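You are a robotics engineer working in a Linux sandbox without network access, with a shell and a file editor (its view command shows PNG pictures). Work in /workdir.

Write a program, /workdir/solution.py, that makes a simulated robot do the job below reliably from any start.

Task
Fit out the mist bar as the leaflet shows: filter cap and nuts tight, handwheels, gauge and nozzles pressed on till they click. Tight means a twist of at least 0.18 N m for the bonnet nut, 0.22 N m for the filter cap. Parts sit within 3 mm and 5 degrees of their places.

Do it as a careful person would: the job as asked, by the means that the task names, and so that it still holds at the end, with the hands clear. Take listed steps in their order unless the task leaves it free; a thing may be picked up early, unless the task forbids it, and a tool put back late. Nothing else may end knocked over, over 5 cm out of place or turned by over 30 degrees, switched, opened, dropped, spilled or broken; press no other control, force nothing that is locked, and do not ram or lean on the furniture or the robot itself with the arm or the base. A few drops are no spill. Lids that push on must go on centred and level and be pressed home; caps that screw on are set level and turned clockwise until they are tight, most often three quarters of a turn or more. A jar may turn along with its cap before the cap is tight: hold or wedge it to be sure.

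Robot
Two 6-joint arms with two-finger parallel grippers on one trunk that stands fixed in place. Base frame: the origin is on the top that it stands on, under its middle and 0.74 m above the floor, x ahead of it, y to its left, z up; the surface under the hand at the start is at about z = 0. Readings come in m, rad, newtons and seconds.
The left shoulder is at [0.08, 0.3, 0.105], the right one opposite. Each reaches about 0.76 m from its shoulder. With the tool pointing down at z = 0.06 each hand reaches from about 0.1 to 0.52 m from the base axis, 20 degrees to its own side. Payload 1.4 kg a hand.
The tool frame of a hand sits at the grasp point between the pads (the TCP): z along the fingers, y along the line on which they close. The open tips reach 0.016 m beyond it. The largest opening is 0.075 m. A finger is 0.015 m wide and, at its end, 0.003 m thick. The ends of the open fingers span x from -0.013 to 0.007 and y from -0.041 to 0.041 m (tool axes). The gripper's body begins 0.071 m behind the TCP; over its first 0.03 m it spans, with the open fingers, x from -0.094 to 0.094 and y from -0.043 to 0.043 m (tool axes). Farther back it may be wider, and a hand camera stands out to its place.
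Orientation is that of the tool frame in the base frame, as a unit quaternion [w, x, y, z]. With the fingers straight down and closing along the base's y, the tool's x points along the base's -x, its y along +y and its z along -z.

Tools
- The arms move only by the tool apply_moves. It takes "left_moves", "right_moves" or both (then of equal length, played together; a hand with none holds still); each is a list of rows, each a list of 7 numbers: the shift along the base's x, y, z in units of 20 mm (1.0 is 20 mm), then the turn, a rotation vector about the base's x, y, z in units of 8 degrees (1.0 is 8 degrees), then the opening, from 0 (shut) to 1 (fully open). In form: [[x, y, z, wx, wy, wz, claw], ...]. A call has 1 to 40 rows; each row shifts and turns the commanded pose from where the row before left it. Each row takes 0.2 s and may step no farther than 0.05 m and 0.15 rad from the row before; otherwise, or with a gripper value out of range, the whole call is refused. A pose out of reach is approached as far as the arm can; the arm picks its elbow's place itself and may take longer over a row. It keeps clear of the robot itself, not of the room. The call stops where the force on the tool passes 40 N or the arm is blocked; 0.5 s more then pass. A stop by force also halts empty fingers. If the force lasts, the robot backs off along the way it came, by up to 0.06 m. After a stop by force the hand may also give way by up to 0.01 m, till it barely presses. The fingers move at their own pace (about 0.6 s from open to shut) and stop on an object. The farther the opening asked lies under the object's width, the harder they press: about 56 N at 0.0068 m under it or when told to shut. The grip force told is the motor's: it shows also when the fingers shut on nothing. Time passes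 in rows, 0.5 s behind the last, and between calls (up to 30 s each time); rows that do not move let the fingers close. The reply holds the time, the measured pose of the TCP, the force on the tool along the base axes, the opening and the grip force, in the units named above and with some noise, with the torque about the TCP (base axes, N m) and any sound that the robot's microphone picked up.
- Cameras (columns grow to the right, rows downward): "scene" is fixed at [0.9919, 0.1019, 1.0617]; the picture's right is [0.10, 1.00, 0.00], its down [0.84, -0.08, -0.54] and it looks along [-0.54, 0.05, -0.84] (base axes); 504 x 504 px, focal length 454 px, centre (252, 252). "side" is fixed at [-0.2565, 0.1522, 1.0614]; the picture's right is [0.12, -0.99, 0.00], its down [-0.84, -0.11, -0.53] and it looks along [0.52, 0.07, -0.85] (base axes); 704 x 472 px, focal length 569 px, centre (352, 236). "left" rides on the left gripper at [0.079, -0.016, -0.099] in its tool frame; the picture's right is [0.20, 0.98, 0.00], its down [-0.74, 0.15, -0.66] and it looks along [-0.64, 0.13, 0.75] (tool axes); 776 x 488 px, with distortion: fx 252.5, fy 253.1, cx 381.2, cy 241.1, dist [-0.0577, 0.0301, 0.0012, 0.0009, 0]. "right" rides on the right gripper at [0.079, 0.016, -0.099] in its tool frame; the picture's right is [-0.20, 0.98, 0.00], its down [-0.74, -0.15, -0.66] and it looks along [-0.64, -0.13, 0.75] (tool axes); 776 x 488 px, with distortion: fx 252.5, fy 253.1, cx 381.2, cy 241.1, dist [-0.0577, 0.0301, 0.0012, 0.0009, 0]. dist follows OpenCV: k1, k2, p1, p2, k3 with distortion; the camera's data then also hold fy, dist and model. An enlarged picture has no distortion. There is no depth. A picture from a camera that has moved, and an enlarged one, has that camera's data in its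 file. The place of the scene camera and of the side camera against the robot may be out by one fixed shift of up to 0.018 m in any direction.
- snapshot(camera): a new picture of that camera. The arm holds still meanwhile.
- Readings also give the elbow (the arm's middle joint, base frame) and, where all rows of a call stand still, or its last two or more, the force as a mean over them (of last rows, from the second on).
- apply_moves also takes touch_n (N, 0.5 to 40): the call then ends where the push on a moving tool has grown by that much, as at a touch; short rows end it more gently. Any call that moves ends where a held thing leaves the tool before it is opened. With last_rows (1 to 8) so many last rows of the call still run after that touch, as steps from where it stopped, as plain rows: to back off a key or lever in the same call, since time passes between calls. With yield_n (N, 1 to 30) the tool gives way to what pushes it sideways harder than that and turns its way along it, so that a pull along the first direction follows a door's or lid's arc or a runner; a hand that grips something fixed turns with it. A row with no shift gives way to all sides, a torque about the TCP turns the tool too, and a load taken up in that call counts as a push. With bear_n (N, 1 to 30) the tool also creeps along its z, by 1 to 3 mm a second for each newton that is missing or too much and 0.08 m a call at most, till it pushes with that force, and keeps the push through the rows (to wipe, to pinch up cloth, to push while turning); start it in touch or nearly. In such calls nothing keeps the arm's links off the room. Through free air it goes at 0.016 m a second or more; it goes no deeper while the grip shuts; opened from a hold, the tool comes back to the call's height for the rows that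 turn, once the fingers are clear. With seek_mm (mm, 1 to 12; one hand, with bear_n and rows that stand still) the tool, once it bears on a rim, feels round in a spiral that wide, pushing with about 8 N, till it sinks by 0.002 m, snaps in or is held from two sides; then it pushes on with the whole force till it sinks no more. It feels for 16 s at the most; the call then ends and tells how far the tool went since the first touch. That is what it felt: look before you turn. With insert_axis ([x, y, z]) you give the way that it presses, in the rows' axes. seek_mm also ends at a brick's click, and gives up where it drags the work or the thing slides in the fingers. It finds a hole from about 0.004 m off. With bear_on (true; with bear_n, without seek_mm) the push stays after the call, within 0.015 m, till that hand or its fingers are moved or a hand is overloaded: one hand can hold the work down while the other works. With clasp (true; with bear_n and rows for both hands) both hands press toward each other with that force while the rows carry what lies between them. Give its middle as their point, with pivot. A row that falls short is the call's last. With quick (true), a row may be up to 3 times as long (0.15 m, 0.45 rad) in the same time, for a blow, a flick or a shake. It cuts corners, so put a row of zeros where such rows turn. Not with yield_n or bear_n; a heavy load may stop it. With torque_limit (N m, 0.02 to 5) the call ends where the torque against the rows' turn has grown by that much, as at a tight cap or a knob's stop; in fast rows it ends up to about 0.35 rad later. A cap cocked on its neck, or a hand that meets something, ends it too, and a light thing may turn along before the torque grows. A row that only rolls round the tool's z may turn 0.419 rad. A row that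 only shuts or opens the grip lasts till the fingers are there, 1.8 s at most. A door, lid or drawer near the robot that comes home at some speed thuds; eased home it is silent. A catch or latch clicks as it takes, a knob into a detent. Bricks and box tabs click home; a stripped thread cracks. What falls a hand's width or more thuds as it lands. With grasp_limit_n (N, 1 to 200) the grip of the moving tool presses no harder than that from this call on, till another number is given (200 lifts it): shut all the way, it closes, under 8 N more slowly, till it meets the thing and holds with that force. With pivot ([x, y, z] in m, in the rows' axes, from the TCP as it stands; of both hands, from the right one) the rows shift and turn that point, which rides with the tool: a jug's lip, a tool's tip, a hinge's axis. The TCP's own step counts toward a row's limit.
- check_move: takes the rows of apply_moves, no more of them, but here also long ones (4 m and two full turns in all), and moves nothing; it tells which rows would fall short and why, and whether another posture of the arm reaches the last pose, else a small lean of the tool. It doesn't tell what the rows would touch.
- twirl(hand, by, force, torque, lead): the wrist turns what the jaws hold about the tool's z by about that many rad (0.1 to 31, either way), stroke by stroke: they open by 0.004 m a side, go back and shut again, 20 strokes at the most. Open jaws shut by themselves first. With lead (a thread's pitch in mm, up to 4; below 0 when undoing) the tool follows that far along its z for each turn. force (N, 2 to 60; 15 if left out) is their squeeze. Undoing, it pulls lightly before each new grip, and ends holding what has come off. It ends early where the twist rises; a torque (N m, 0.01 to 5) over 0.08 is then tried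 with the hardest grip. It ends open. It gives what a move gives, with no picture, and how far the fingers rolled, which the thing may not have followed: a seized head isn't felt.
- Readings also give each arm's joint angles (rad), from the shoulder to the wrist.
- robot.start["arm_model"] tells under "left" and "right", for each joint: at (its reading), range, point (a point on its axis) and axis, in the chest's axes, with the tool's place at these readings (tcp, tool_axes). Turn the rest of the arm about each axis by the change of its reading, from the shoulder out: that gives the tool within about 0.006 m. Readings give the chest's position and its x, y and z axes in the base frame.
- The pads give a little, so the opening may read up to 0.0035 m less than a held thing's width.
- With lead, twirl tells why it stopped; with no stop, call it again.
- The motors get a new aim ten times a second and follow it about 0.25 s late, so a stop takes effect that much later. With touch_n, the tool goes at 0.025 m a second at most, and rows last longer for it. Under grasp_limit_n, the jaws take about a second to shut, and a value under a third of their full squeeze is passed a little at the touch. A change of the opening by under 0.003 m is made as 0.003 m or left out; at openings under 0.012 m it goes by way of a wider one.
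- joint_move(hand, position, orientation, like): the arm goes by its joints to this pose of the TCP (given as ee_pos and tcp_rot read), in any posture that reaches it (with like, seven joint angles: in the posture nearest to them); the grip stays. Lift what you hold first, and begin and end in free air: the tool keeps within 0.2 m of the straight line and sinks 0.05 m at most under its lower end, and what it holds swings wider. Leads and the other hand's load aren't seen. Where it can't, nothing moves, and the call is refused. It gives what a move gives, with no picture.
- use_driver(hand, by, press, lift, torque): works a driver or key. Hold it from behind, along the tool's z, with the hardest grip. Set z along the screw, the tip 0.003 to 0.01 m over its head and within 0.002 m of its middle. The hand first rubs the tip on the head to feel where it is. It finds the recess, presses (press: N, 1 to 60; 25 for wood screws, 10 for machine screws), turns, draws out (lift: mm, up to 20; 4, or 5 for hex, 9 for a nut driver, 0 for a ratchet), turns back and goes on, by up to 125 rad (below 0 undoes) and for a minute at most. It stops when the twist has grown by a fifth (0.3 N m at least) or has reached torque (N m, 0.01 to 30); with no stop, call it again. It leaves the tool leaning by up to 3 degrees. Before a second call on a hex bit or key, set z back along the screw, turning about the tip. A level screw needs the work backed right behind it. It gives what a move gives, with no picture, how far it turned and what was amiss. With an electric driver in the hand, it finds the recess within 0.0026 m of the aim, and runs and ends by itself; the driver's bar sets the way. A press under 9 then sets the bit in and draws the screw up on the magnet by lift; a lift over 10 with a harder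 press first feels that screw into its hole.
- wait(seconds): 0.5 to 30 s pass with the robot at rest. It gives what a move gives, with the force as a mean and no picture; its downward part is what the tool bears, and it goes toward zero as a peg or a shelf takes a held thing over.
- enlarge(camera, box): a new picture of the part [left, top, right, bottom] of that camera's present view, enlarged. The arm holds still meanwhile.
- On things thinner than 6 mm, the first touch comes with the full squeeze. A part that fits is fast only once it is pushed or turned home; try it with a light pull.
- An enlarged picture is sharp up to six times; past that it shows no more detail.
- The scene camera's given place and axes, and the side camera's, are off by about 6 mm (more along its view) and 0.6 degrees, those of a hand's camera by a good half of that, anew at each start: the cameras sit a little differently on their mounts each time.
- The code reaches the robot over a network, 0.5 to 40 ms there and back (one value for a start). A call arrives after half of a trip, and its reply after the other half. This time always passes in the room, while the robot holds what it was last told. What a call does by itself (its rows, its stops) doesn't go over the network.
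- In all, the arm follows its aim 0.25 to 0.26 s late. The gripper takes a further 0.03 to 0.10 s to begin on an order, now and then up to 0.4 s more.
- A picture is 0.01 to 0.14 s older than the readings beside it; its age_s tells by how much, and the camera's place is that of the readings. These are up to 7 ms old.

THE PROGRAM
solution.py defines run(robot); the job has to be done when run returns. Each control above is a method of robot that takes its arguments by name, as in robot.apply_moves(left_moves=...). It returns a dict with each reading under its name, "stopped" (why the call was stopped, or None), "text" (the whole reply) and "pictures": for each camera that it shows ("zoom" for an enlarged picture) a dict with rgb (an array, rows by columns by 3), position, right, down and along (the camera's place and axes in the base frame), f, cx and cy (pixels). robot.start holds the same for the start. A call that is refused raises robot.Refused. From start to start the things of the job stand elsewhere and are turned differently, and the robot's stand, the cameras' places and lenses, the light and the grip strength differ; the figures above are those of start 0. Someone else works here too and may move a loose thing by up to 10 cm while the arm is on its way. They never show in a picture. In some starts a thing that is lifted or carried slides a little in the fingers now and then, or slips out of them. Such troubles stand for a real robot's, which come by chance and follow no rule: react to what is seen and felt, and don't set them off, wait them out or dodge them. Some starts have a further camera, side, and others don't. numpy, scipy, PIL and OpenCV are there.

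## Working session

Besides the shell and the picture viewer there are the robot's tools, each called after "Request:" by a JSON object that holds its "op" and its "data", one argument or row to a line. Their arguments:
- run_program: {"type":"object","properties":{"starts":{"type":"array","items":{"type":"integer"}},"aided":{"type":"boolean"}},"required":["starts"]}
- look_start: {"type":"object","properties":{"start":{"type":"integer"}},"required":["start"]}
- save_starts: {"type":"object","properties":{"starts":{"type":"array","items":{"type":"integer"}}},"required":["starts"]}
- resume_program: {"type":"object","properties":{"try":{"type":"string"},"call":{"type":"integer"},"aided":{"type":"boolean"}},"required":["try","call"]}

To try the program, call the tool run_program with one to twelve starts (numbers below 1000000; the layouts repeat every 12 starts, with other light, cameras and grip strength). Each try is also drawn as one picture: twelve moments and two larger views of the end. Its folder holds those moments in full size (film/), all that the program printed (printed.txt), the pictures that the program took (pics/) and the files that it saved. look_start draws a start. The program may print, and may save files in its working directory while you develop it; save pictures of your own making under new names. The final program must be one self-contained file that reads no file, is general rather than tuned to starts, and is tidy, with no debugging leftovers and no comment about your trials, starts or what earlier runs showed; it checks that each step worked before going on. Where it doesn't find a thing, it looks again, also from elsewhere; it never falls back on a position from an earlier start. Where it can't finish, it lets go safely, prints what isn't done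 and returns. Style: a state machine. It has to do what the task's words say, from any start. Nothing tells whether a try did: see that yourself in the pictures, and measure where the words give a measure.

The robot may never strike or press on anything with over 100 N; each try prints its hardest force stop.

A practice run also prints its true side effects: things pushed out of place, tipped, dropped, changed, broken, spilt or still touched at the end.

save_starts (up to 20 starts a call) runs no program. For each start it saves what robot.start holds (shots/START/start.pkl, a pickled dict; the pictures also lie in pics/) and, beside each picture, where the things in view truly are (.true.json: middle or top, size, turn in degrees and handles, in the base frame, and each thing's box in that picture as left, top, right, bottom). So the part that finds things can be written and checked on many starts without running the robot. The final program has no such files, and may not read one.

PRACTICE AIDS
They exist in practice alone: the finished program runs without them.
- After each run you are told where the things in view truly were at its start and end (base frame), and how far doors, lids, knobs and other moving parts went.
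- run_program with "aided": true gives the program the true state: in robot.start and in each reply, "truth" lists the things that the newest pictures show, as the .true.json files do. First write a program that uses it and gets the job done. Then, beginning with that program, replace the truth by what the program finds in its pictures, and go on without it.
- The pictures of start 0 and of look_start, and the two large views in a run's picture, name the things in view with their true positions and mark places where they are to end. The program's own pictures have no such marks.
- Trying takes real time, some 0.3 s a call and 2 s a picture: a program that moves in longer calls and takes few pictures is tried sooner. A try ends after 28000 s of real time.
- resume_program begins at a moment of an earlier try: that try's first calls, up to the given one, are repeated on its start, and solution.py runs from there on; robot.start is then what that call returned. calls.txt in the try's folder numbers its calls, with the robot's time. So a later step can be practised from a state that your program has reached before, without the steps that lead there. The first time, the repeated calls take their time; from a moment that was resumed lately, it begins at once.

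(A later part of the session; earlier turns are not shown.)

```bash
cd /workdir; cat src/h_find.py src/k_survey.py; cat dev/drive.py; cat solution.py
```

```text
# ---------------------------------------------------------------- what is where

CELLS = np.array(list(itertools.product(np.arange(-0.6, 0.72, 0.025), np.arange(-0.37, 0.31, 0.025), [0.01])))


class Thing:
    """A loose thing, where it was last seen, and how far off that may be."""

    def __init__(self, kind, pose, sightings=0):
        self.kind, self.solids, self.pose = kind, kind.solids, pose
        self.blur, self.sightings, self.failures = 0.01, sightings, []
        self.level, self.drawn = self.middle[2], np.zeros(3)

    @property
    def middle(self):
        return carry(self.pose, self.kind.middle)

    @property
    def lying(self):
        return abs(self.pose[2, 2]) < 0.7

    @property
    def askew(self):
        tilts = np.arccos(np.clip([pose[2, 2] for pose in (self.pose, *self.kind.rests)], -1, 1))
        return np.abs(tilts[1:] - tilts[0]).min() > 5 * DEG


class Scene:
    """The arms, the bar with what has been fitted to it, and the loose things."""

    def __init__(self, robot):
        self.calibration = Calibration()
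        self.arms = [Arm(robot, side, self.calibration) for side in SIDES]
        self.loose, self.fitted, self.astray = [], [], set()
        self.unseen = np.ones(len(CELLS))
        self.floor = 0.1

    @property
    def bar(self):
        return self.calibration.bar()

    def all_of(self, kind):
        return [thing for thing in self.loose if thing.kind is kind]

    def other(self, arm):
        return self.arms[arm is self.arms[0]]

    def look(self, arm, points=None, margin=0.01, closest=6, slip=None):
        """A picture from a hand. `slip` is how far the arm's readings are known to be off in this posture."""
        view = arm.look(points, margin, closest)
        view.other_joints = self.other(arm).joints
        if slip is not None:
            view.pose, view.slip = inverse(slip) @ view.pose, slip
        return view

    def robot_in(self, view):
        """The robot's own bodies as they stood when a picture was taken."""
        arm, other = view.arm, self.other(view.arm)
        tool = view.pose @ inverse(arm.camera_in_tool())
        bodies = [Body(fingers(view.gap) + PALM, tool), Body(STAND, np.eye(4))]
        for side, joints in ((arm.side, arm.true(view.reading)), (other.side, view.other_joints)):
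            links = link_poses(side, joints)
            bodies += [Body(ARM_FOOT, frame(None, shoulder(side) * [1, 1, 0]))] + [Body(solids, links[i]) for i, solids in LIMBS]
        bodies.append(Body(fingers(OPEN) + PALM + WRIST, links[-1]))
        return bodies + ([Body(arm.held.solids, tool @ arm.held.in_tool)] if arm.held else [])

    def fixed(self, bar):
        return [Body(BAR + HOSE + WALL, bar)] + [Body(thing.solids, bar @ thing.pose) for thing in self.fitted]

    def see_fingers(self, view):
        """Learns the camera's mount from the fingers in a picture."""
        arm = view.arm
        return self.calibration.learn(view, fingers(view.gap), lambda state: view.pose @ inverse(arm.camera_in_tool(state)),
                                      [Body(PALM, view.pose @ inverse(arm.camera_in_tool()))], doubt_of(0.3 * MM, 0.25 * DEG))

    def spot_bar(self, views):
        """Finds the bar by its row of coloured sockets."""
        best, found = 0.0, None
        for view in views:
            backdrop = Backdrop(view, self.robot_in(view))
            blue, orange = ([view.on_level(pixel, 0.045)[0] for pixel, _, _ in backdrop.spots(HUES.index(hue), 2.5 * MM)]
                            for hue in ("blue", "orange"))
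            for a, b, end in itertools.product(blue, orange, (0, 3)):
                if abs(norm(a - b) - 0.07) < 0.018:
                    along = (b - a) * (1 if end == 0 else -1)
                    pose = frame(rot_z(math.atan2(along[1], along[0])), a * [1, 1, 0]) @ inverse(at_mm(*NOZZLES_AT[end][0]))
                    pose = backdrop.slide(BAR_SKIN, pose, 0.015, 5 * DEG, (0.07, 0.03, 0))
                    (gain,), (agree,), (seen,) = backdrop.rate(BAR_SKIN, pose[None])
                    if agree > 0.3 and seen > 0.5 and gain * agree > best:
                        best, found = gain * agree, pose
        if found is not None:
            self.calibration.state[:3] = *found[:2, 3], math.atan2(found[1, 0], found[0, 0])
        return found is not None

    def see_bar(self, view):
        """Learns from the bar in a picture, and shifts the view so that it agrees with the bar's pose."""
        def seen(state):
            return view.pose @ inverse(view.arm.camera(view.reading, state)) @ self.calibration.bar(state)

        def guess(pose, reach):
            return pose if reach < 6 * MM else Backdrop(view, others).slide(BAR_SKIN, pose, 3 * reach, 4 * DEG, (0.05, 0.03, 0))

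        view.pose = view.arm.camera(view.reading)
        others = self.robot_in(view) + self.fixed(self.bar)[1:] + [Body(HOSE, self.bar)] + self.loose
        noise = doubt_about(view.pose, self.bar, 0.5 * MM, 0.17 * DEG) + doubt_of(0.3 * MM, 0.08 * DEG)
        fit = self.calibration.learn(view, BAR, seen, others, noise, guess)
        view.pose = view.arm.camera(view.reading) if fit is None else self.bar @ inverse(fit.pose) @ view.pose
        view.slip = view.arm.camera(view.reading) @ inverse(view.pose)
        slopes = self.calibration.slopes(seen)[3:]
        view.waver = 0.002 + (fit is None) * 0.002 + math.sqrt(np.trace(slopes @ self.calibration.doubt @ slopes.T))
        return fit

    def resting_doubt(self, thing, near):
        """How a thing at rest may differ from its pose: freely along its level, but little in height and tilt
        unless it may be leaning on something."""
        if not isinstance(thing.kind, PartKind):
            return doubt_of([0.01, 0.01, 1 * MM], [0.3 * DEG, 0.3 * DEG, 6 * DEG])
        props = obstacles_of(Body(BAR + HOSE, self.bar)) + [o for t in self.loose if t.kind in FIXTURES for o in obstacles_of(t)]
        if thing.askew or thing.lying and clearance(placed(thing.pose, part_balls(thing.kind)), props) < 3 * MM:
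            return doubt_of([5 * MM, 5 * MM, 6 * MM], [8 * DEG, 8 * DEG, 10 * DEG])
        return doubt_of([5 * MM, 5 * MM, (1.6 if near else 0.8) * MM], [0.4 * DEG, 0.4 * DEG, (10 if thing.lying else 0.4) * DEG])

    def measure(self, view, thing, others):
        """Fits a resting thing to a view."""
        sight = thing.middle - view.pose[:3, 3]
        far = norm(sight)
        settled = shifted(thing.pose, sight * (thing.level - thing.middle[2]) / min(sight[2], -0.5 * far))
        fit = Fit(view, Body(thing.solids, settled), others, self.resting_doubt(thing, far < 0.25), 2 * MM + 3 * far / view.f, thing.pose)
        sound = fit.match > 0.4 and fit.points > 6
        if sound:
            thing.pose, thing.blur = fit.pose, blur_at(view, thing)
        return fit.match * sound

    def find_again(self, view, thing):
        """Measures a thing from near, about where it is expected, level or else propped up. Tells whether it is there."""
        kind, before = thing.kind, (thing.pose, thing.blur)
        others = self.robot_in(view) + self.fixed(self.bar) + self.beside(thing)
        backdrop, best = Backdrop(view, others), (0.95, *before)

        def propped():
            middle = frame(None, carry(before[0], kind.middle))
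            poses = [middle @ frame(rot_vec(tilt * rot_z(spin)[0])) @ inverse(middle) @ before[0] for tilt in (0.2, 0.4) for spin in SPINS[::4]]
            poses = np.array([backdrop.slide(kind.skin, pose, 0.01, 0, kind.middle) for pose in poses])
            return poses[np.argmax(backdrop.rate(kind.skin, poses)[0])]

        for reach in (0, 0.012, None):
            thing.pose = propped() if reach is None else backdrop.slide(kind.skin, before[0], reach, 6 * DEG * thing.lying * (reach > 0), kind.middle)
            match = self.measure(view, thing, others) and self.measure(view, thing, others)
            _, (agree,), (seen,) = backdrop.rate(kind.skin, thing.pose[None])
            note('again', kind.name, reach, match, agree, (thing.pose - before[0])[:3, 3] * 1e3)  #D
            score = (max(match, 0.3) + agree - 0.25 * (reach is None)) * (seen > 0.3)
            best = max(best, (score, thing.pose, thing.blur), key=lambda found: found[0])
            if best[0] > (1.3 if reach == 0 else 1.1):
                break
        _, thing.pose, thing.blur = best
        thing.sightings += best[0] > 0.95
        return best[0] > 0.95

    def miss(self, place, reach=0.13):
        """Notes that something may lie unseen near a place."""
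        self.unseen[np.linalg.norm(carry(self.bar, CELLS)[:, :2] - place[:2], axis=1) < reach] = 4

    def see_seat(self, view, seat):
        """Shifts a view so that it agrees with the post of a seat and with what stands on it. Tells whether that worked."""
        def here(pose):
            return norm(pose[:2, 3] - seat.pose[:2, 3]) < 5 * MM and pose[2, 2] > 0.9

        solids = [solid for solid in BAR if isinstance(solid, Lathe) and here(solid.pose)]
        others = [Body([solid for solid in BAR + HOSE + WALL if solid not in solids], self.bar)] + self.robot_in(view) + self.loose
        others += [Body(thing.solids, self.bar @ thing.pose) for thing in self.fitted if not here(thing.pose)]
        solids += [thing.solids[0].moved(thing.pose) for thing in self.fitted if here(thing.pose)]
        mouth = self.bar @ shifted(seat.pose, (seat.entry - seat.home) * UP)
        fit = Fit(view, Body(solids, self.bar), others, doubt_about(mouth, self.bar, 1.2 * MM, 0.3 * DEG), 4 * MM)
        note('seat', round(fit.match, 2), round(fit.points), (carry(inverse(mouth) @ fit.pose @ inverse(self.bar), mouth[:3, 3])) * 1e3)  #D
        shot(view, 'seat', [Body(solids, fit.pose)], others)  #D
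        if fit.match > 0.35 and fit.points > 15:
            view.pose = self.bar @ inverse(fit.pose) @ view.pose
            view.slip = view.arm.camera(view.reading) @ inverse(view.pose)
        return fit.match > 0.35 and fit.points > 15

    def see_held(self, view):
        """Fits the held part to a view. Tells whether that worked."""
        arm, held = view.arm, view.arm.held
        tool = view.pose @ inverse(arm.camera_in_tool())
        others = self.robot_in(view)[:-1] + self.fixed(self.bar) + self.loose
        pose = tool @ held.in_tool
        for wide in (1, 3):
            doubt = doubt_about(tool @ frame(None, (0, 0, 0.009)), pose, np.array([1.5 * wide, 0.5, 1.5 * wide]) * MM, np.array([1, 4 * wide, 1]) * DEG)
            fit = Fit(view, Body(held.solids, pose), others, doubt, 3 * MM * wide)
            note('held', wide, round(fit.match, 2), round(fit.points), step_between(held.in_tool, inverse(tool) @ fit.pose) * 1e3)  #D
            shot(view, 'held', [Body(held.solids, fit.pose)], others)  #D
            if fit.match > 0.45 and fit.points > 15:
                held.in_tool = inverse(tool) @ fit.pose
                return True
        return False

    def see_fitted(self, view, thing):
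        """Measures a part that has been let go on its seat. Tells whether it is there."""
        others = self.robot_in(view) + self.fixed(self.bar)
        fits = []
        for higher in (0, 6 * MM, 0.014):
            body = Body(thing.solids, shifted(thing.pose, higher * UP))
            fits.append(Fit(view, body, others, doubt_of(np.array([0.6, 0.6, 4]) * MM, (1 + 500 * higher) * DEG), 4 * MM))
            note('fitted', higher, fits[-1].match, fits[-1].points, step_between(thing.pose, fits[-1].pose) * 1e3)  #D
            if fits[-1].match > 0.7:
                break
        fit = max(fits, key=lambda fit: fit.match * fit.points ** 0.3)
        shot(view, 'fitted', [Body(thing.solids, fit.pose)], others)  #D
        if fit.match > 0.45 and fit.points > 12:
            thing.pose = fit.pose
        return thing.pose is fit.pose

    def notice(self, view, groups=(FIXTURES, PARTS), sure=None):
        """Follows up the known loose things in a picture, but for one that is sure, and looks for new ones."""
        fixed = self.robot_in(view) + self.fixed(self.bar)
        backdrop = Backdrop(view, fixed)
        for kinds in groups:
            known = [thing for thing in self.loose if thing.kind in kinds]
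            for thing in sorted(known, key=lambda thing: norm(thing.middle - view.pose[:3, 3])):
                if thing is sure or self.follow_up(backdrop, thing, fixed):
                    backdrop.add(thing, thing.kind)
                else:
                    self.loose.remove(thing)
                    self.miss(thing.middle, 0.13 * (thing.sightings > 1))
            for hue in dict.fromkeys(kind.hue for kind in kinds):
                self.discover(backdrop, [kind for kind in kinds if kind.hue == hue], fixed)
        for rack, ring in itertools.product(self.all_of(SMALL_RACK), self.all_of(RING)):
            if carry(inverse(rack.pose), ring.middle)[0] < 0 and ring.pose[2, 3] > 0.9 * PEG_STEP:
                rack.pose = rack.pose @ frame(rot_z(math.pi))
        if PARTS in groups:
            self.cover(backdrop)

    def cover(self, backdrop):
        """Notes which places of the table a picture has shown."""
        view, cells = backdrop.view, carry(self.bar, CELLS)
        sight = sight_of(view, cells, view.zoom)
        pixels = np.where(sight[:, None] > 0, view.project(cells)[0], 0).astype(int) // backdrop.GRAIN
        bare = backdrop.paint[pixels[:, 1], pixels[:, 0]] == PAINT["table"]
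        near = np.linalg.norm(cells - view.pose[:3, 3], axis=1) < backdrop.far[pixels[:, 1], pixels[:, 0]] + 0.03
        self.unseen *= 1 - sight * np.where(bare, 0.9, np.where(near, 0.7, 0.15))
        view.open_cells = (sight > 0) & bare

    def beside(self, thing):
        return [other for other in self.loose if other is not thing and norm(other.middle - thing.middle) < other.kind.reach + thing.kind.reach + 0.08]

    def follow_up(self, backdrop, thing, fixed):
        """Tells whether a thing may still be where it was, and takes its pose from this picture if that is the better one."""
        view, kind = backdrop.view, thing.kind
        blur = blur_at(view, thing)
        _, (agree,), (seen,) = backdrop.rate(kind.skin, thing.pose[None])
        if seen < 0.45 or blur > 0.008:
            return True
        pose = thing.pose
        if agree < 0.8:
            pose = backdrop.slide(kind.skin, pose, 1.5 * (thing.blur + blur), 5 * DEG * (thing.lying or kind in FIXTURES), kind.middle)
            agree = backdrop.rate(kind.skin, pose[None])[1][0]
        if agree < (0.6 if kind in FIXTURES else 0.25):
            proven = thing.sightings > 1
            return seen < 0.7 or blur > max((2.5 - proven) * thing.blur, 0.004) or proven and agree > (0.2 if kind in FIXTURES else -0.1)
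        thing.sightings += 1
        if blur < 1.1 * thing.blur and seen > 0.6:
            before, thing.pose = thing.pose, pose
            if not self.measure(view, thing, fixed + self.beside(thing)):
                thing.pose = before
        return True

    def discover(self, backdrop, kinds, fixed):
        """Tries the kinds of one hue on each spot of that hue that nothing known explains."""
        view, tried = backdrop.view, []
        for _ in range(12):
            spots = [spot for spot in backdrop.spots(kinds[0].hue, 0.3 * min(kind.spot for kind in kinds))
                     if all(norm(spot[0] - pixel) > 4 for pixel in tried) and on_top(self.bar, spot[2])]
            if not spots:
                return
            pixel, size, place = max(spots, key=lambda spot: spot[1])
            tried.append(pixel)
            guesses = [self.guess(backdrop, kind, rest, level, pixel) for kind in kinds if 0.3 < size / kind.spot < 7
                       for rest, level in self.ways_to_rest(kind, place)]
            for _, thing in sorted(filter(None, guesses), key=lambda guess: -guess[0])[:2]:
                if self.measure(view, thing, fixed + self.beside(thing)) and self.admit(thing):
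                    backdrop.add(thing, thing.kind)
                    break

    def level_at(self, place):
        """The height of the table, the plate or the rack under a place."""
        tops = obstacles_of(Body(BAR[:1], self.bar)) + [obstacles_of(rack)[0] for rack in self.loose if rack.kind in RACKS]
        return max([2 * top.half[2] for top in tops if top.distance(np.array([[*place[:2], top.pose[2, 3]]]))[0] < 0], default=0.0)

    def ways_to_rest(self, kind, place):
        """The rests and levels in which a kind is looked for near a place: the unusual ones only if one has gone astray."""
        ways = [(kind.rests[0], PEG_STEP * (kind is RING))]
        if kind in self.astray or kind in (BLUE, ORANGE):
            ways += [(rest, level) for rest in kind.rests for level in {0.0, self.level_at(place)}][kind is not RING:]
        return ways

    def admit(self, thing):
        """Takes in a new thing unless it would be inside another; of two that clash, the one seen better stays."""
        def depth_in(body):
            points = carry(thing.pose, thing.kind.skin.points[::3])
            return -min(obstacle.distance(points).min() for obstacle in obstacles_of(body))

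        if max(map(depth_in, self.fixed(self.bar))) > 4 * MM + thing.blur:
            return False
        leaflets = [Body(EASEL, leaflet.pose) for leaflet in self.all_of(LEAFLET)]
        if thing.kind in PARTS and any(under(easel, thing.middle) for easel in leaflets):
            return False
        clashes = [other for other in self.beside(thing) if (other.kind in PARTS) == (thing.kind in PARTS) and (
            depth_in(other) > 3 * MM or norm(other.middle - thing.middle) < 0.7 * min(other.kind.reach, thing.kind.reach))]
        if any(other.blur * (1.2 if other.kind is thing.kind else 0.6) < thing.blur for other in clashes):
            return any(other.kind is thing.kind for other in clashes)
        self.loose = [other for other in self.loose if other not in clashes] + [thing]
        if thing.kind is LEAFLET:
            self.loose = [other for other in self.loose if other is thing or not under(Body(EASEL, thing.pose), other.middle)]
        return True

    def guess(self, backdrop, kind, rest, level, pixel):
        """The pose in which a kind, resting in one way, best explains a spot, if that is a likely one."""
        view, skin = backdrop.view, kind.skin
        round_ = isinstance(kind, PartKind) and abs(rest[2, 2]) > 0.7
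        poses = frames(turns(2, np.arange(0, 360, 360 if round_ else 15) * DEG), [0, 0, level]) @ rest
        keys = np.flatnonzero(LIKENESS[skin.paint, kind.hue] > 0)
        keys = keys[np.linspace(0, len(keys) - 1, 60 if round_ else 16).astype(int)]
        points = skin.points[keys] @ np.swapaxes(poses[:, :3, :3], 1, 2) + poses[:, None, :3, 3]
        shifts = view.on_level(np.tile(pixel, (points[..., 0].size, 1)), points[..., 2].ravel()) - points.reshape(-1, 3)
        poses = frames(np.eye(3), shifts) @ poses.repeat(len(keys), 0)
        pose = poses[np.argmax(backdrop.rate(skin, poses)[0])]
        pose = backdrop.slide(skin, pose, 0.3 * kind.reach, 0 if round_ else 8 * DEG, kind.middle)
        (gain,), (agree,), (seen,) = backdrop.rate(skin, pose[None])
        thing = Thing(kind, pose)
        if agree < 0.5 or seen < 0.55 or gain < 0.25 * backdrop.area(skin, pose) or blur_at(view, thing) > 0.008:
            return None
        if level not in (0, PEG_STEP) and abs(level - self.level_at(thing.middle)) > 2 * MM:
            return None
        return gain * agree * (1 if rest is kind.rests[0] else 0.85), thing


def on_top(bar, place):
    x, y, _ = carry(inverse(bar), place)
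    return -0.7 < x < 0.8 and -0.42 < y < 0.33 and place[2] < 0.03


def under(body, place):
    return obstacles_of(body)[0].distance(place[None])[0] < 0


def blur_at(view, thing):
    """How far off a thing's place may be when it is taken from this view."""
    toward = view.pose[:3, 3] - thing.middle
    return 0.4 * MM + norm(toward) * (0.5 * view.waver + 0.001 + 0.7 / view.f) / max(unit(toward)[2], 0.2) ** 0.7


def sight_of(view, cells, zoom=1.0):
    """How well (0 to 1) a view shows each of some places on the table."""
    pixels, depth = view.project(cells)
    toward = view.pose[:3, 3] - cells
    return (view.shows(pixels, 20) & (depth > 0.03)) * np.clip(toward[:, 2] / (toward ** 2).sum(1) * zoom ** 0.7 / 2.2, 0, 1) ** 2


def past_fingers(view, points):
    """Which points a whole picture from the hand shows above or beside the fingers."""
    pixels, depth = view.project(points)
    across, down = np.abs(pixels[:, 0] / view.width - 0.5), pixels[:, 1] / view.height
    return view.shows(pixels, 20) & (depth > 0.03) & ((down < 0.4) | (across > 0.3))


# ---------------------------------------------------------------- looking round

MARKS = np.array([(x, y, 40) for x, y in VALVES_AT + [FILTER_AT, GAUGE_AT] + [at for at, _ in NOZZLES_AT]]) * MM


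class Survey:
    """Looks round: finds the bar, calibrates the arms on it and finds the loose things."""

    def __init__(self, scene):
        self.scene, self.chance = scene, np.random.default_rng(1)

    def find_bar(self):
        scene = self.scene
        for swing in (0, 0.5, -0.5, 1.0, -1.0):
            for arm in scene.arms:
                arm.follow((PARKED + [swing, 0, 0, 0, 0, 0], FAST), rest=3)
            if scene.spot_bar([scene.look(arm) for arm in scene.arms]):
                return True
        return False

    def bar_outlooks(self, room, count, near):
        """Postures that show the bar, from near or from wherever, and differ from one another as much as can be."""
        marks, joints = carry(self.scene.bar, MARKS), room.outlooks(self.chance, 2500)
        views = [room.camera_view(q) for q in joints]
        worth = np.array([(past_fingers(view, marks) * sight_of(view, marks) ** (1 if near else 0.15)).sum() for view in views])
        joints = joints[np.argsort(-worth)[:max(count, min((8 if near else 60) * count, (worth > 0.6 * worth.max()).sum()))]]
        chosen = [joints[0]]
        while len(chosen) < min(count, len(joints)):
            apart = np.linalg.norm((joints[:, None] - chosen) * [1, 1, 1, 1.5, 1.5, 0.7], axis=-1).min(1)
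            chosen.append(joints[np.argmax(apart)])
        ordered = [chosen.pop(0)]
        while chosen:
            ordered.append(chosen.pop(np.argmin([norm(q - ordered[-1]) for q in chosen])))
        return ordered

    def look_at_bar(self, arm):
        """A picture of the bar, enlarged if that is far."""
        return self.scene.look(arm, carry(self.scene.bar, MARKS), 0.06)

    def calibrate(self):
        """Learns each arm's errors from its fingers and from views of the bar."""
        scene, finger_views, bar_views = self.scene, [], []
        arms = sorted(scene.arms, key=lambda arm: norm(shoulder(arm.side) - scene.bar[:3, 3]))
        for arm in arms:
            for joints in self.bar_outlooks(Room(scene, arm), 7, arm is arms[0]):
                if Room(scene, arm).travel(joints, rest=4):
                    bar_views.append(self.look_at_bar(arm))
                    if sum(view.arm is arm for view in finger_views) < 3:
                        finger_views.append(scene.look(arm, carry(arm.pose, [(0, -0.04, 0.01), (0, 0.04, 0.01), (0, 0, -0.04)])))
                        scene.see_fingers(finger_views[-1])
                    scene.see_bar(bar_views[-1])
            Room(scene, arm).travel(PARKED)
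        scene.calibration.loosen()
        for view in finger_views:
            scene.see_fingers(view)
        sound = [view.arm for view in bar_views if scene.see_bar(view)]
        note('bar views', [arm.side[0] for arm in sound], 'of', len(bar_views))  #D
        for groups in ((FIXTURES,), (FIXTURES, PARTS)):
            for view in bar_views:
                scene.see_bar(view)
                scene.notice(view, groups)
        return sound.count(arms[0]) >= 3

    def complete(self):
        """Tells whether all things are known, with those that are fitted."""
        scene = self.scene
        known = [thing.kind for thing in scene.loose if thing.sightings] + [thing.kind for thing in scene.fitted]
        return all(known.count(kind) >= kind.count for kind in FIXTURES + PARTS)

    def wanted(self):
        """The places of the table, and how much each is still worth a look."""
        cells = carry(self.scene.bar, CELLS)
        out = np.min([np.linalg.norm(cells - shoulder(side), axis=1) for side in SIDES], 0)
        return cells, self.scene.unseen * (out < 0.86)

    def glance(self, arm):
        """Takes in what a hand sees from where it is: the whole picture, then enlarged what that shows poorly."""
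        scene = self.scene
        first = wide = scene.look(arm)
        marks = carry(scene.bar, MARKS)
        if past_fingers(wide, marks).mean() > 0.5 and norm(marks.mean(0) - wide.pose[:3, 3]) > 0.45:
            first = self.look_at_bar(arm)
        scene.see_bar(first)
        wide.pose, wide.waver = first.pose, first.waver
        scene.notice(wide)
        cells, _ = self.wanted()
        pixels = wide.project(cells)[0] / [wide.width, wide.height]
        for _ in range(3):
            worth = self.wanted()[1] * wide.open_cells * (sight_of(wide, cells, 2.6) - sight_of(wide, cells))
            index = np.flatnonzero(worth > 0.02)
            gains = (np.abs(pixels[index, None] - pixels[index]).max(-1) < 0.16) @ worth[index]
            if not len(index) or gains.max() < 10:
                break
            view = scene.look(arm, cells[index[np.argmax(gains)]], closest=2.6)
            view.pose, view.waver = first.pose, first.waver
            scene.notice(view)

    def look_further(self, places=None):
        """Looks at some places, or else at what hasn't been seen well. Tells whether there was a way to do so."""
        scene, options = self.scene, []
        cells, worth = self.wanted() if places is None else (places, np.ones(len(places)))
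        for arm in scene.arms:
            room = Room(scene, arm)
            for joints in room.outlooks(self.chance) if not arm.held else ():
                view = room.camera_view(joints)
                options.append(((past_fingers(view, cells) * sight_of(view, cells)) @ worth / (4 + np.abs(joints - arm.joints).max()), arm, joints))
        for _, arm, joints in sorted(options, key=lambda option: -option[0])[:12]:
            if Room(scene, arm).travel(joints, rest=3):
                self.glance(arm)
                for place in () if places is None else places:
                    view = scene.look(arm, place, 0.1)
                    scene.see_bar(view)
                    scene.notice(view)
                return True
        return False
"""Practice driver: checkpoints and logs around the state machine."""
import lib,ckpt,time,traceback,os,glob
from lib import *
from spy import Spy,keep_view
def drive(robot,resume=None,stop=None,setup=None,views=False):
    R=Spy(robot); DBG.spy=R; DBG.log=open('log.txt','w'); t0=time.time(); store=[]
    if resume:
        job,name,R.n=ckpt.load(resume,R)
        for a in job.scene.arms:
            if a.side+'_ee_pos' in robot.start: a.take(robot.start)
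    else: job,name=Job(R),'look_round'
    if views:
        look=lib.Scene.look
        def look2(s,arm,points=None,*a,**k):
            v=look(s,arm,points,*a,**k); keep_view(v,'full' if points is None else 'zoom',store,s); store[-1]['n']=R.n; return v
        lib.Scene.look=look2
    if setup: name=setup(job) or name
    state=getattr(job,name)
    try:
        while state:
            name=state.__name__; ckpt.save((job,name,R.n),f'c{R.n:04d}_{name}.pkl'); note('>',name)
            if stop and stop(job,name): break
            try: state=state()
            except robot.Refused as e:
                note('REFUSED',str(e)[:300],traceback.format_exc()[-700:]); state=job.choose if job.may('refusal',4) else None
    except Exception:
        note(traceback.format_exc()); print(traceback.format_exc()[-600:])
    finally:
        note('real',round(time.time()-t0),'robot',round(R.spent),'cpu',round(time.process_time()))
        pickle.dump(dict(views=store,log=R.log,start=robot.start,state=job.scene.calibration.state),open('log.pkl','wb'))
import sys; sys.path.insert(0,'/workdir/dev')
from drive import *
def stop(job,name):
    if name=='choose' and not hasattr(job,'cut'):
        job.cut=1; far={t.kind for t in job.scene.loose if min(norm((t.middle-shoulder(s))[:2]) for s in SIDES)>.67}
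        if RING in far or CAP in far: far|={SCREEN,RING}
        note('far',[k.name for k in far])
        job.todo=[[s for s in st if s.kind in far] for st in job.todo]
def run(robot): drive(robot,stop=stop)
```

```bash
cd /workdir; cat dev/t45.py dev/t46.py dev/t47.py dev/t23.py dev/ed.py dev/lg.sh; cat dev/lib.py
```

```text
"""for each far thing: best cost by skew, with all things / without other parts"""
from t23 import *
for s in map(int,sys.argv[1:]):
    sc=scene_of(s); order=[st[0].kind for st in STEPS]+[ORANGE]
    for t in list(sc.loose):
        r=[norm((t.middle-shoulder(sd))[:2]) for sd in SIDES]
        if t.kind not in PARTS or min(r)<(.6 if t.lying else .66): continue
        arm=sc.arms[int(np.argmin(r))]; rank=lambda k:order.index(BLUE if k is ORANGE else k)
        gone=[o for o in sc.loose if o.kind in PARTS and o is not t and (rank(o.kind)<rank(t.kind) or rank(o.kind)==rank(t.kind) and norm(o.middle-shoulder(arm.side))<norm(t.middle-shoulder(arm.side)))]
        line=f'{s} {t.kind.name[-6:]} {min(r):.3f}'
        for tag,out in (('',gone),(' bare',[o for o in sc.loose if o.kind in PARTS and o is not t])):
            res=[]
            for skew in ((0,15,25,35,45,55) if t.kind is RING else (0,12,-12,24,-24,36,-36,48,-48,60,-60)):
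                S=Station(Room(sc,arm,out+[t]*(skew==0 or t.kind is RING)),t.kind,t.pose,.013 if skew==0 else .010+abs(skew)*.7*MM,skew=skew*DEG); c=S.best+S.grasps.cost; g=np.argmin(c)
                if np.isfinite(c[g]): res.append(f'{skew}:{c[g]:.0f}(t{S.grasps.tilt[g]/DEG:.0f} h{S.grasps.pinch[g,2]*1e3:.0f} e{-math.asin(S.tool(g)[2,2])/DEG:.0f} i{math.asin(S.tool(g)[2,1])/DEG:.0f})')
            line+=tag+' '+' '.join(res)+' |'
            if res: break
        print(line)
from t23 import *
from topview import top
ims=[]
for s,c in ((5,(.7,-.28)),(7,(.68,.35)),(8,None),(3,(.5,-.7))):
    sc=scene_of(s)
    if c is None:
        ts=[t for t in sc.loose if t.kind in(BLUE,ORANGE) and norm(t.middle-shoulder('right'))>.6]; c=np.mean([t.middle for t in ts],0); print([(t.middle,t.pose[:3,2]) for t in ts])
    ims.append(top(sc,c,.22,400))
cv2.imwrite('/workdir/v/m.png',np.vstack([np.hstack(ims[:2]),np.hstack(ims[2:])]))
from t23 import *
sc=scene_of(5); arm=sc.arms[1]; t=max(sc.all_of(CARTRIDGE),key=lambda t:t.middle[0]); G=grasps_of(CARTRIDGE)
for o in list(sc.loose):
    if o.kind in PARTS and o is not t: sc.loose.remove(o)
R=Room(sc,arm,[t]); Rt=Room(sc,arm)
for skew in (24,36,42,48,60,-24,-36,-42,-48,-60):
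    T=(levelled(t.pose)@G.tools(skew*DEG)).reshape(-1,4,4); q,ins=solve_joints('right',T); op=.0226+.01+abs(skew)*.7*MM; hand=hand_balls('right',op)
    ok=(ins>.03)&(T[:,2,2]<0.05); n=[ok.sum()]
    if ok.any():
        B=arm_balls('right',q[ok],hand); h=height_over_table(B[:,:len(hand)]); c=clearance(B[:,:len(hand)],R.things); ca=clearance(B[:,len(hand):],R.things); cs=clearance(B[:,:len(hand)],obstacles_of(t)); m=np.minimum(np.minimum(h,c),np.minimum(ca,cs)); i=np.argmax(m)
        n+=[np.round(np.array([h[i],c[i],ca[i],cs[i]])*1e3,1),round(-math.asin(T[ok][i,2,2])/DEG)]
    print(skew,n)
"""Direct pick->seat feasibility on the saved scenes."""
import os; os.environ['OMP_NUM_THREADS']=os.environ['OPENBLAS_NUM_THREADS']='1'
from rep import *
import ckpt
def scene_of(s):
    sc=ckpt.load(f'/workdir/dev/scene{s}.pkl',Fake); sc.floor=0
    for a in sc.arms: a.read=PARKED.copy()
    for k in FIXTURES+PARTS:
        for t in sorted(sc.all_of(k),key=lambda t:-t.sightings)[k.count:]: sc.loose.remove(t)
    return sc
if __name__=='__main__':
  t0=time.time(); print({k.name:len(grasps_of(k).cost) for k in PARTS},round(time.time()-t0,1))
  for s in map(int,sys.argv[1:]):
    sc=scene_of(s); t0=time.time(); line=[]
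    for step in STEPS:
        for seat in step:
            opts=[]
            for arm in sc.arms:
                S=seat_station(Room(sc,arm),seat)
                for t in sc.all_of(seat.kind):
                    if np.isfinite(S.best).any():
                        P=Station(Room(sc,arm,[t]),t.kind,t.pose,.012,wanted=np.isfinite(S.best)); c=P.best+S.best+P.grasps.cost; g=np.argmin(c); opts.append((c[g],arm.side[0],P.grasps.tilt[g]/DEG,t,P.best[g],S.best[g]))
            if not opts: line.append(seat.kind.name[-6:]+' none'); continue
            c,a,tilt,t,pc,scost=min(opts,key=lambda o:o[0]); line.append(f'{seat.kind.name[-5:]} {a} {tilt:.0f} {pc:.0f}+{scost:.0f}' if np.isfinite(c) else f'{seat.kind.name[-5:]} X{np.round(t.middle[:2],2)}')
            sc.loose.remove(t); sc.fitted.append(Thing(seat.kind,seat.pose))
    print(s,round(time.time()-t0),' | '.join(line))
import glob
def sub(key,old,new,count=1):
    path=glob.glob(f'/workdir/src/{key}*.py')[0] if len(key)<3 else key
    s=open(path).read(); assert old in s,(path,old[:70]); open(path,'w').write(s.replace(old,new,count))
def redo(key,start,end,new):
    """replaces from the text start up to (not including) the text end"""
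    path=glob.glob(f'/workdir/src/{key}*.py')[0]; s=open(path).read(); i=s.index(start); j=s.index(end,i+len(start)) if end else len(s); open(path,'w').write(s[:i]+new+s[j:])
#!/bin/bash
# lg.sh RUN START from to [extra grep -v pattern]
awk -v a=$3 -v b=$4 '$1>=a && $1<=b' /workdir/runs/$1_start$2/log.txt | grep -v "^[0-9]* t[0-9]* > \|held 1 0.[6789]\| F [0-9]\| seat 0.[6-9]\|sight  $\| fitted \| bar 0.[789]\| twist ${5:+\\|$5}" | sed 's/ t[0-9]* / /' | cut -c1-140
import glob,sys,pickle,os
os.environ['OMP_NUM_THREADS']=os.environ['OPENBLAS_NUM_THREADS']='1'
sys.path[:0]=['/workdir/dev','/workdir']
class DBG: log=None; spy=None; shots=[]; n=0
def note(*a):
    if DBG.log:
        f=lambda x: np.array2string(np.round(x,1),separator=' ',max_line_width=200).replace('  ',' ').replace('  ',' ').replace('[ ','[') if isinstance(x,np.ndarray) else f'{x:.3g}' if isinstance(x,float) else str(x)
        DBG.log.write(f'{DBG.spy.n} t{DBG.spy.t:.0f} '+' '.join(map(f,a))+'\n'); DBG.log.flush()
def shot(view,tag,bodies=(),others=()):
    if DBG.log:
        im=view.picture['rgb'][:,:,::-1].copy()
        for b in bodies:
            for p in Outline(view,b,list(others),7.0).pixels: cv2.circle(im,tuple(int(v) for v in p*8),9,(255,0,255),-1,cv2.LINE_AA,3)
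        cv2.putText(im,f'{DBG.spy.n} {tag}',(5,22),0,.8,(0,0,255),2); cv2.imwrite(f's{DBG.spy.n:04d}_{tag}.jpg',im)
for _f in sorted(glob.glob('/workdir/src/*.py')): exec(compile(open(_f).read(),_f,'exec'))
cv2.setNumThreads(1)
np.set_printoptions(precision=4,suppress=True,linewidth=170)
def truth_of(job):
    """true place of the listed thing of the moved kind that is nearest to the seat: in the bar frame against the seat's xy"""
    T=DBG.spy and getattr(DBG.spy,'truth',None); m=job.move
    if not T or not m.seat: return ''
    if isinstance(T,dict): T=T.get('things',[])
    key=m.thing.kind.name.split()[-1]; c=[t for t in T if key in t['name'] and 'centre' in t]
    if not c: return ''
    at=(job.scene.bar@m.seat.pose)[:3,3]; g=lambda t: np.array(t['centre'])
    t=min(c,key=lambda t:norm(g(t)[:2]-at[:2]))
    if norm(g(t)[:2]-at[:2])>.03: return ''
    return 'TRUE %s z%s yaw %s tilt %s'%(np.round(((g(t)-at)@job.scene.bar[:3,:3])[:2]*1e3),np.round(np.array(t.get('foot_top_z',[0]))*1e3),t.get('yaw'),t.get('tilt'))
```

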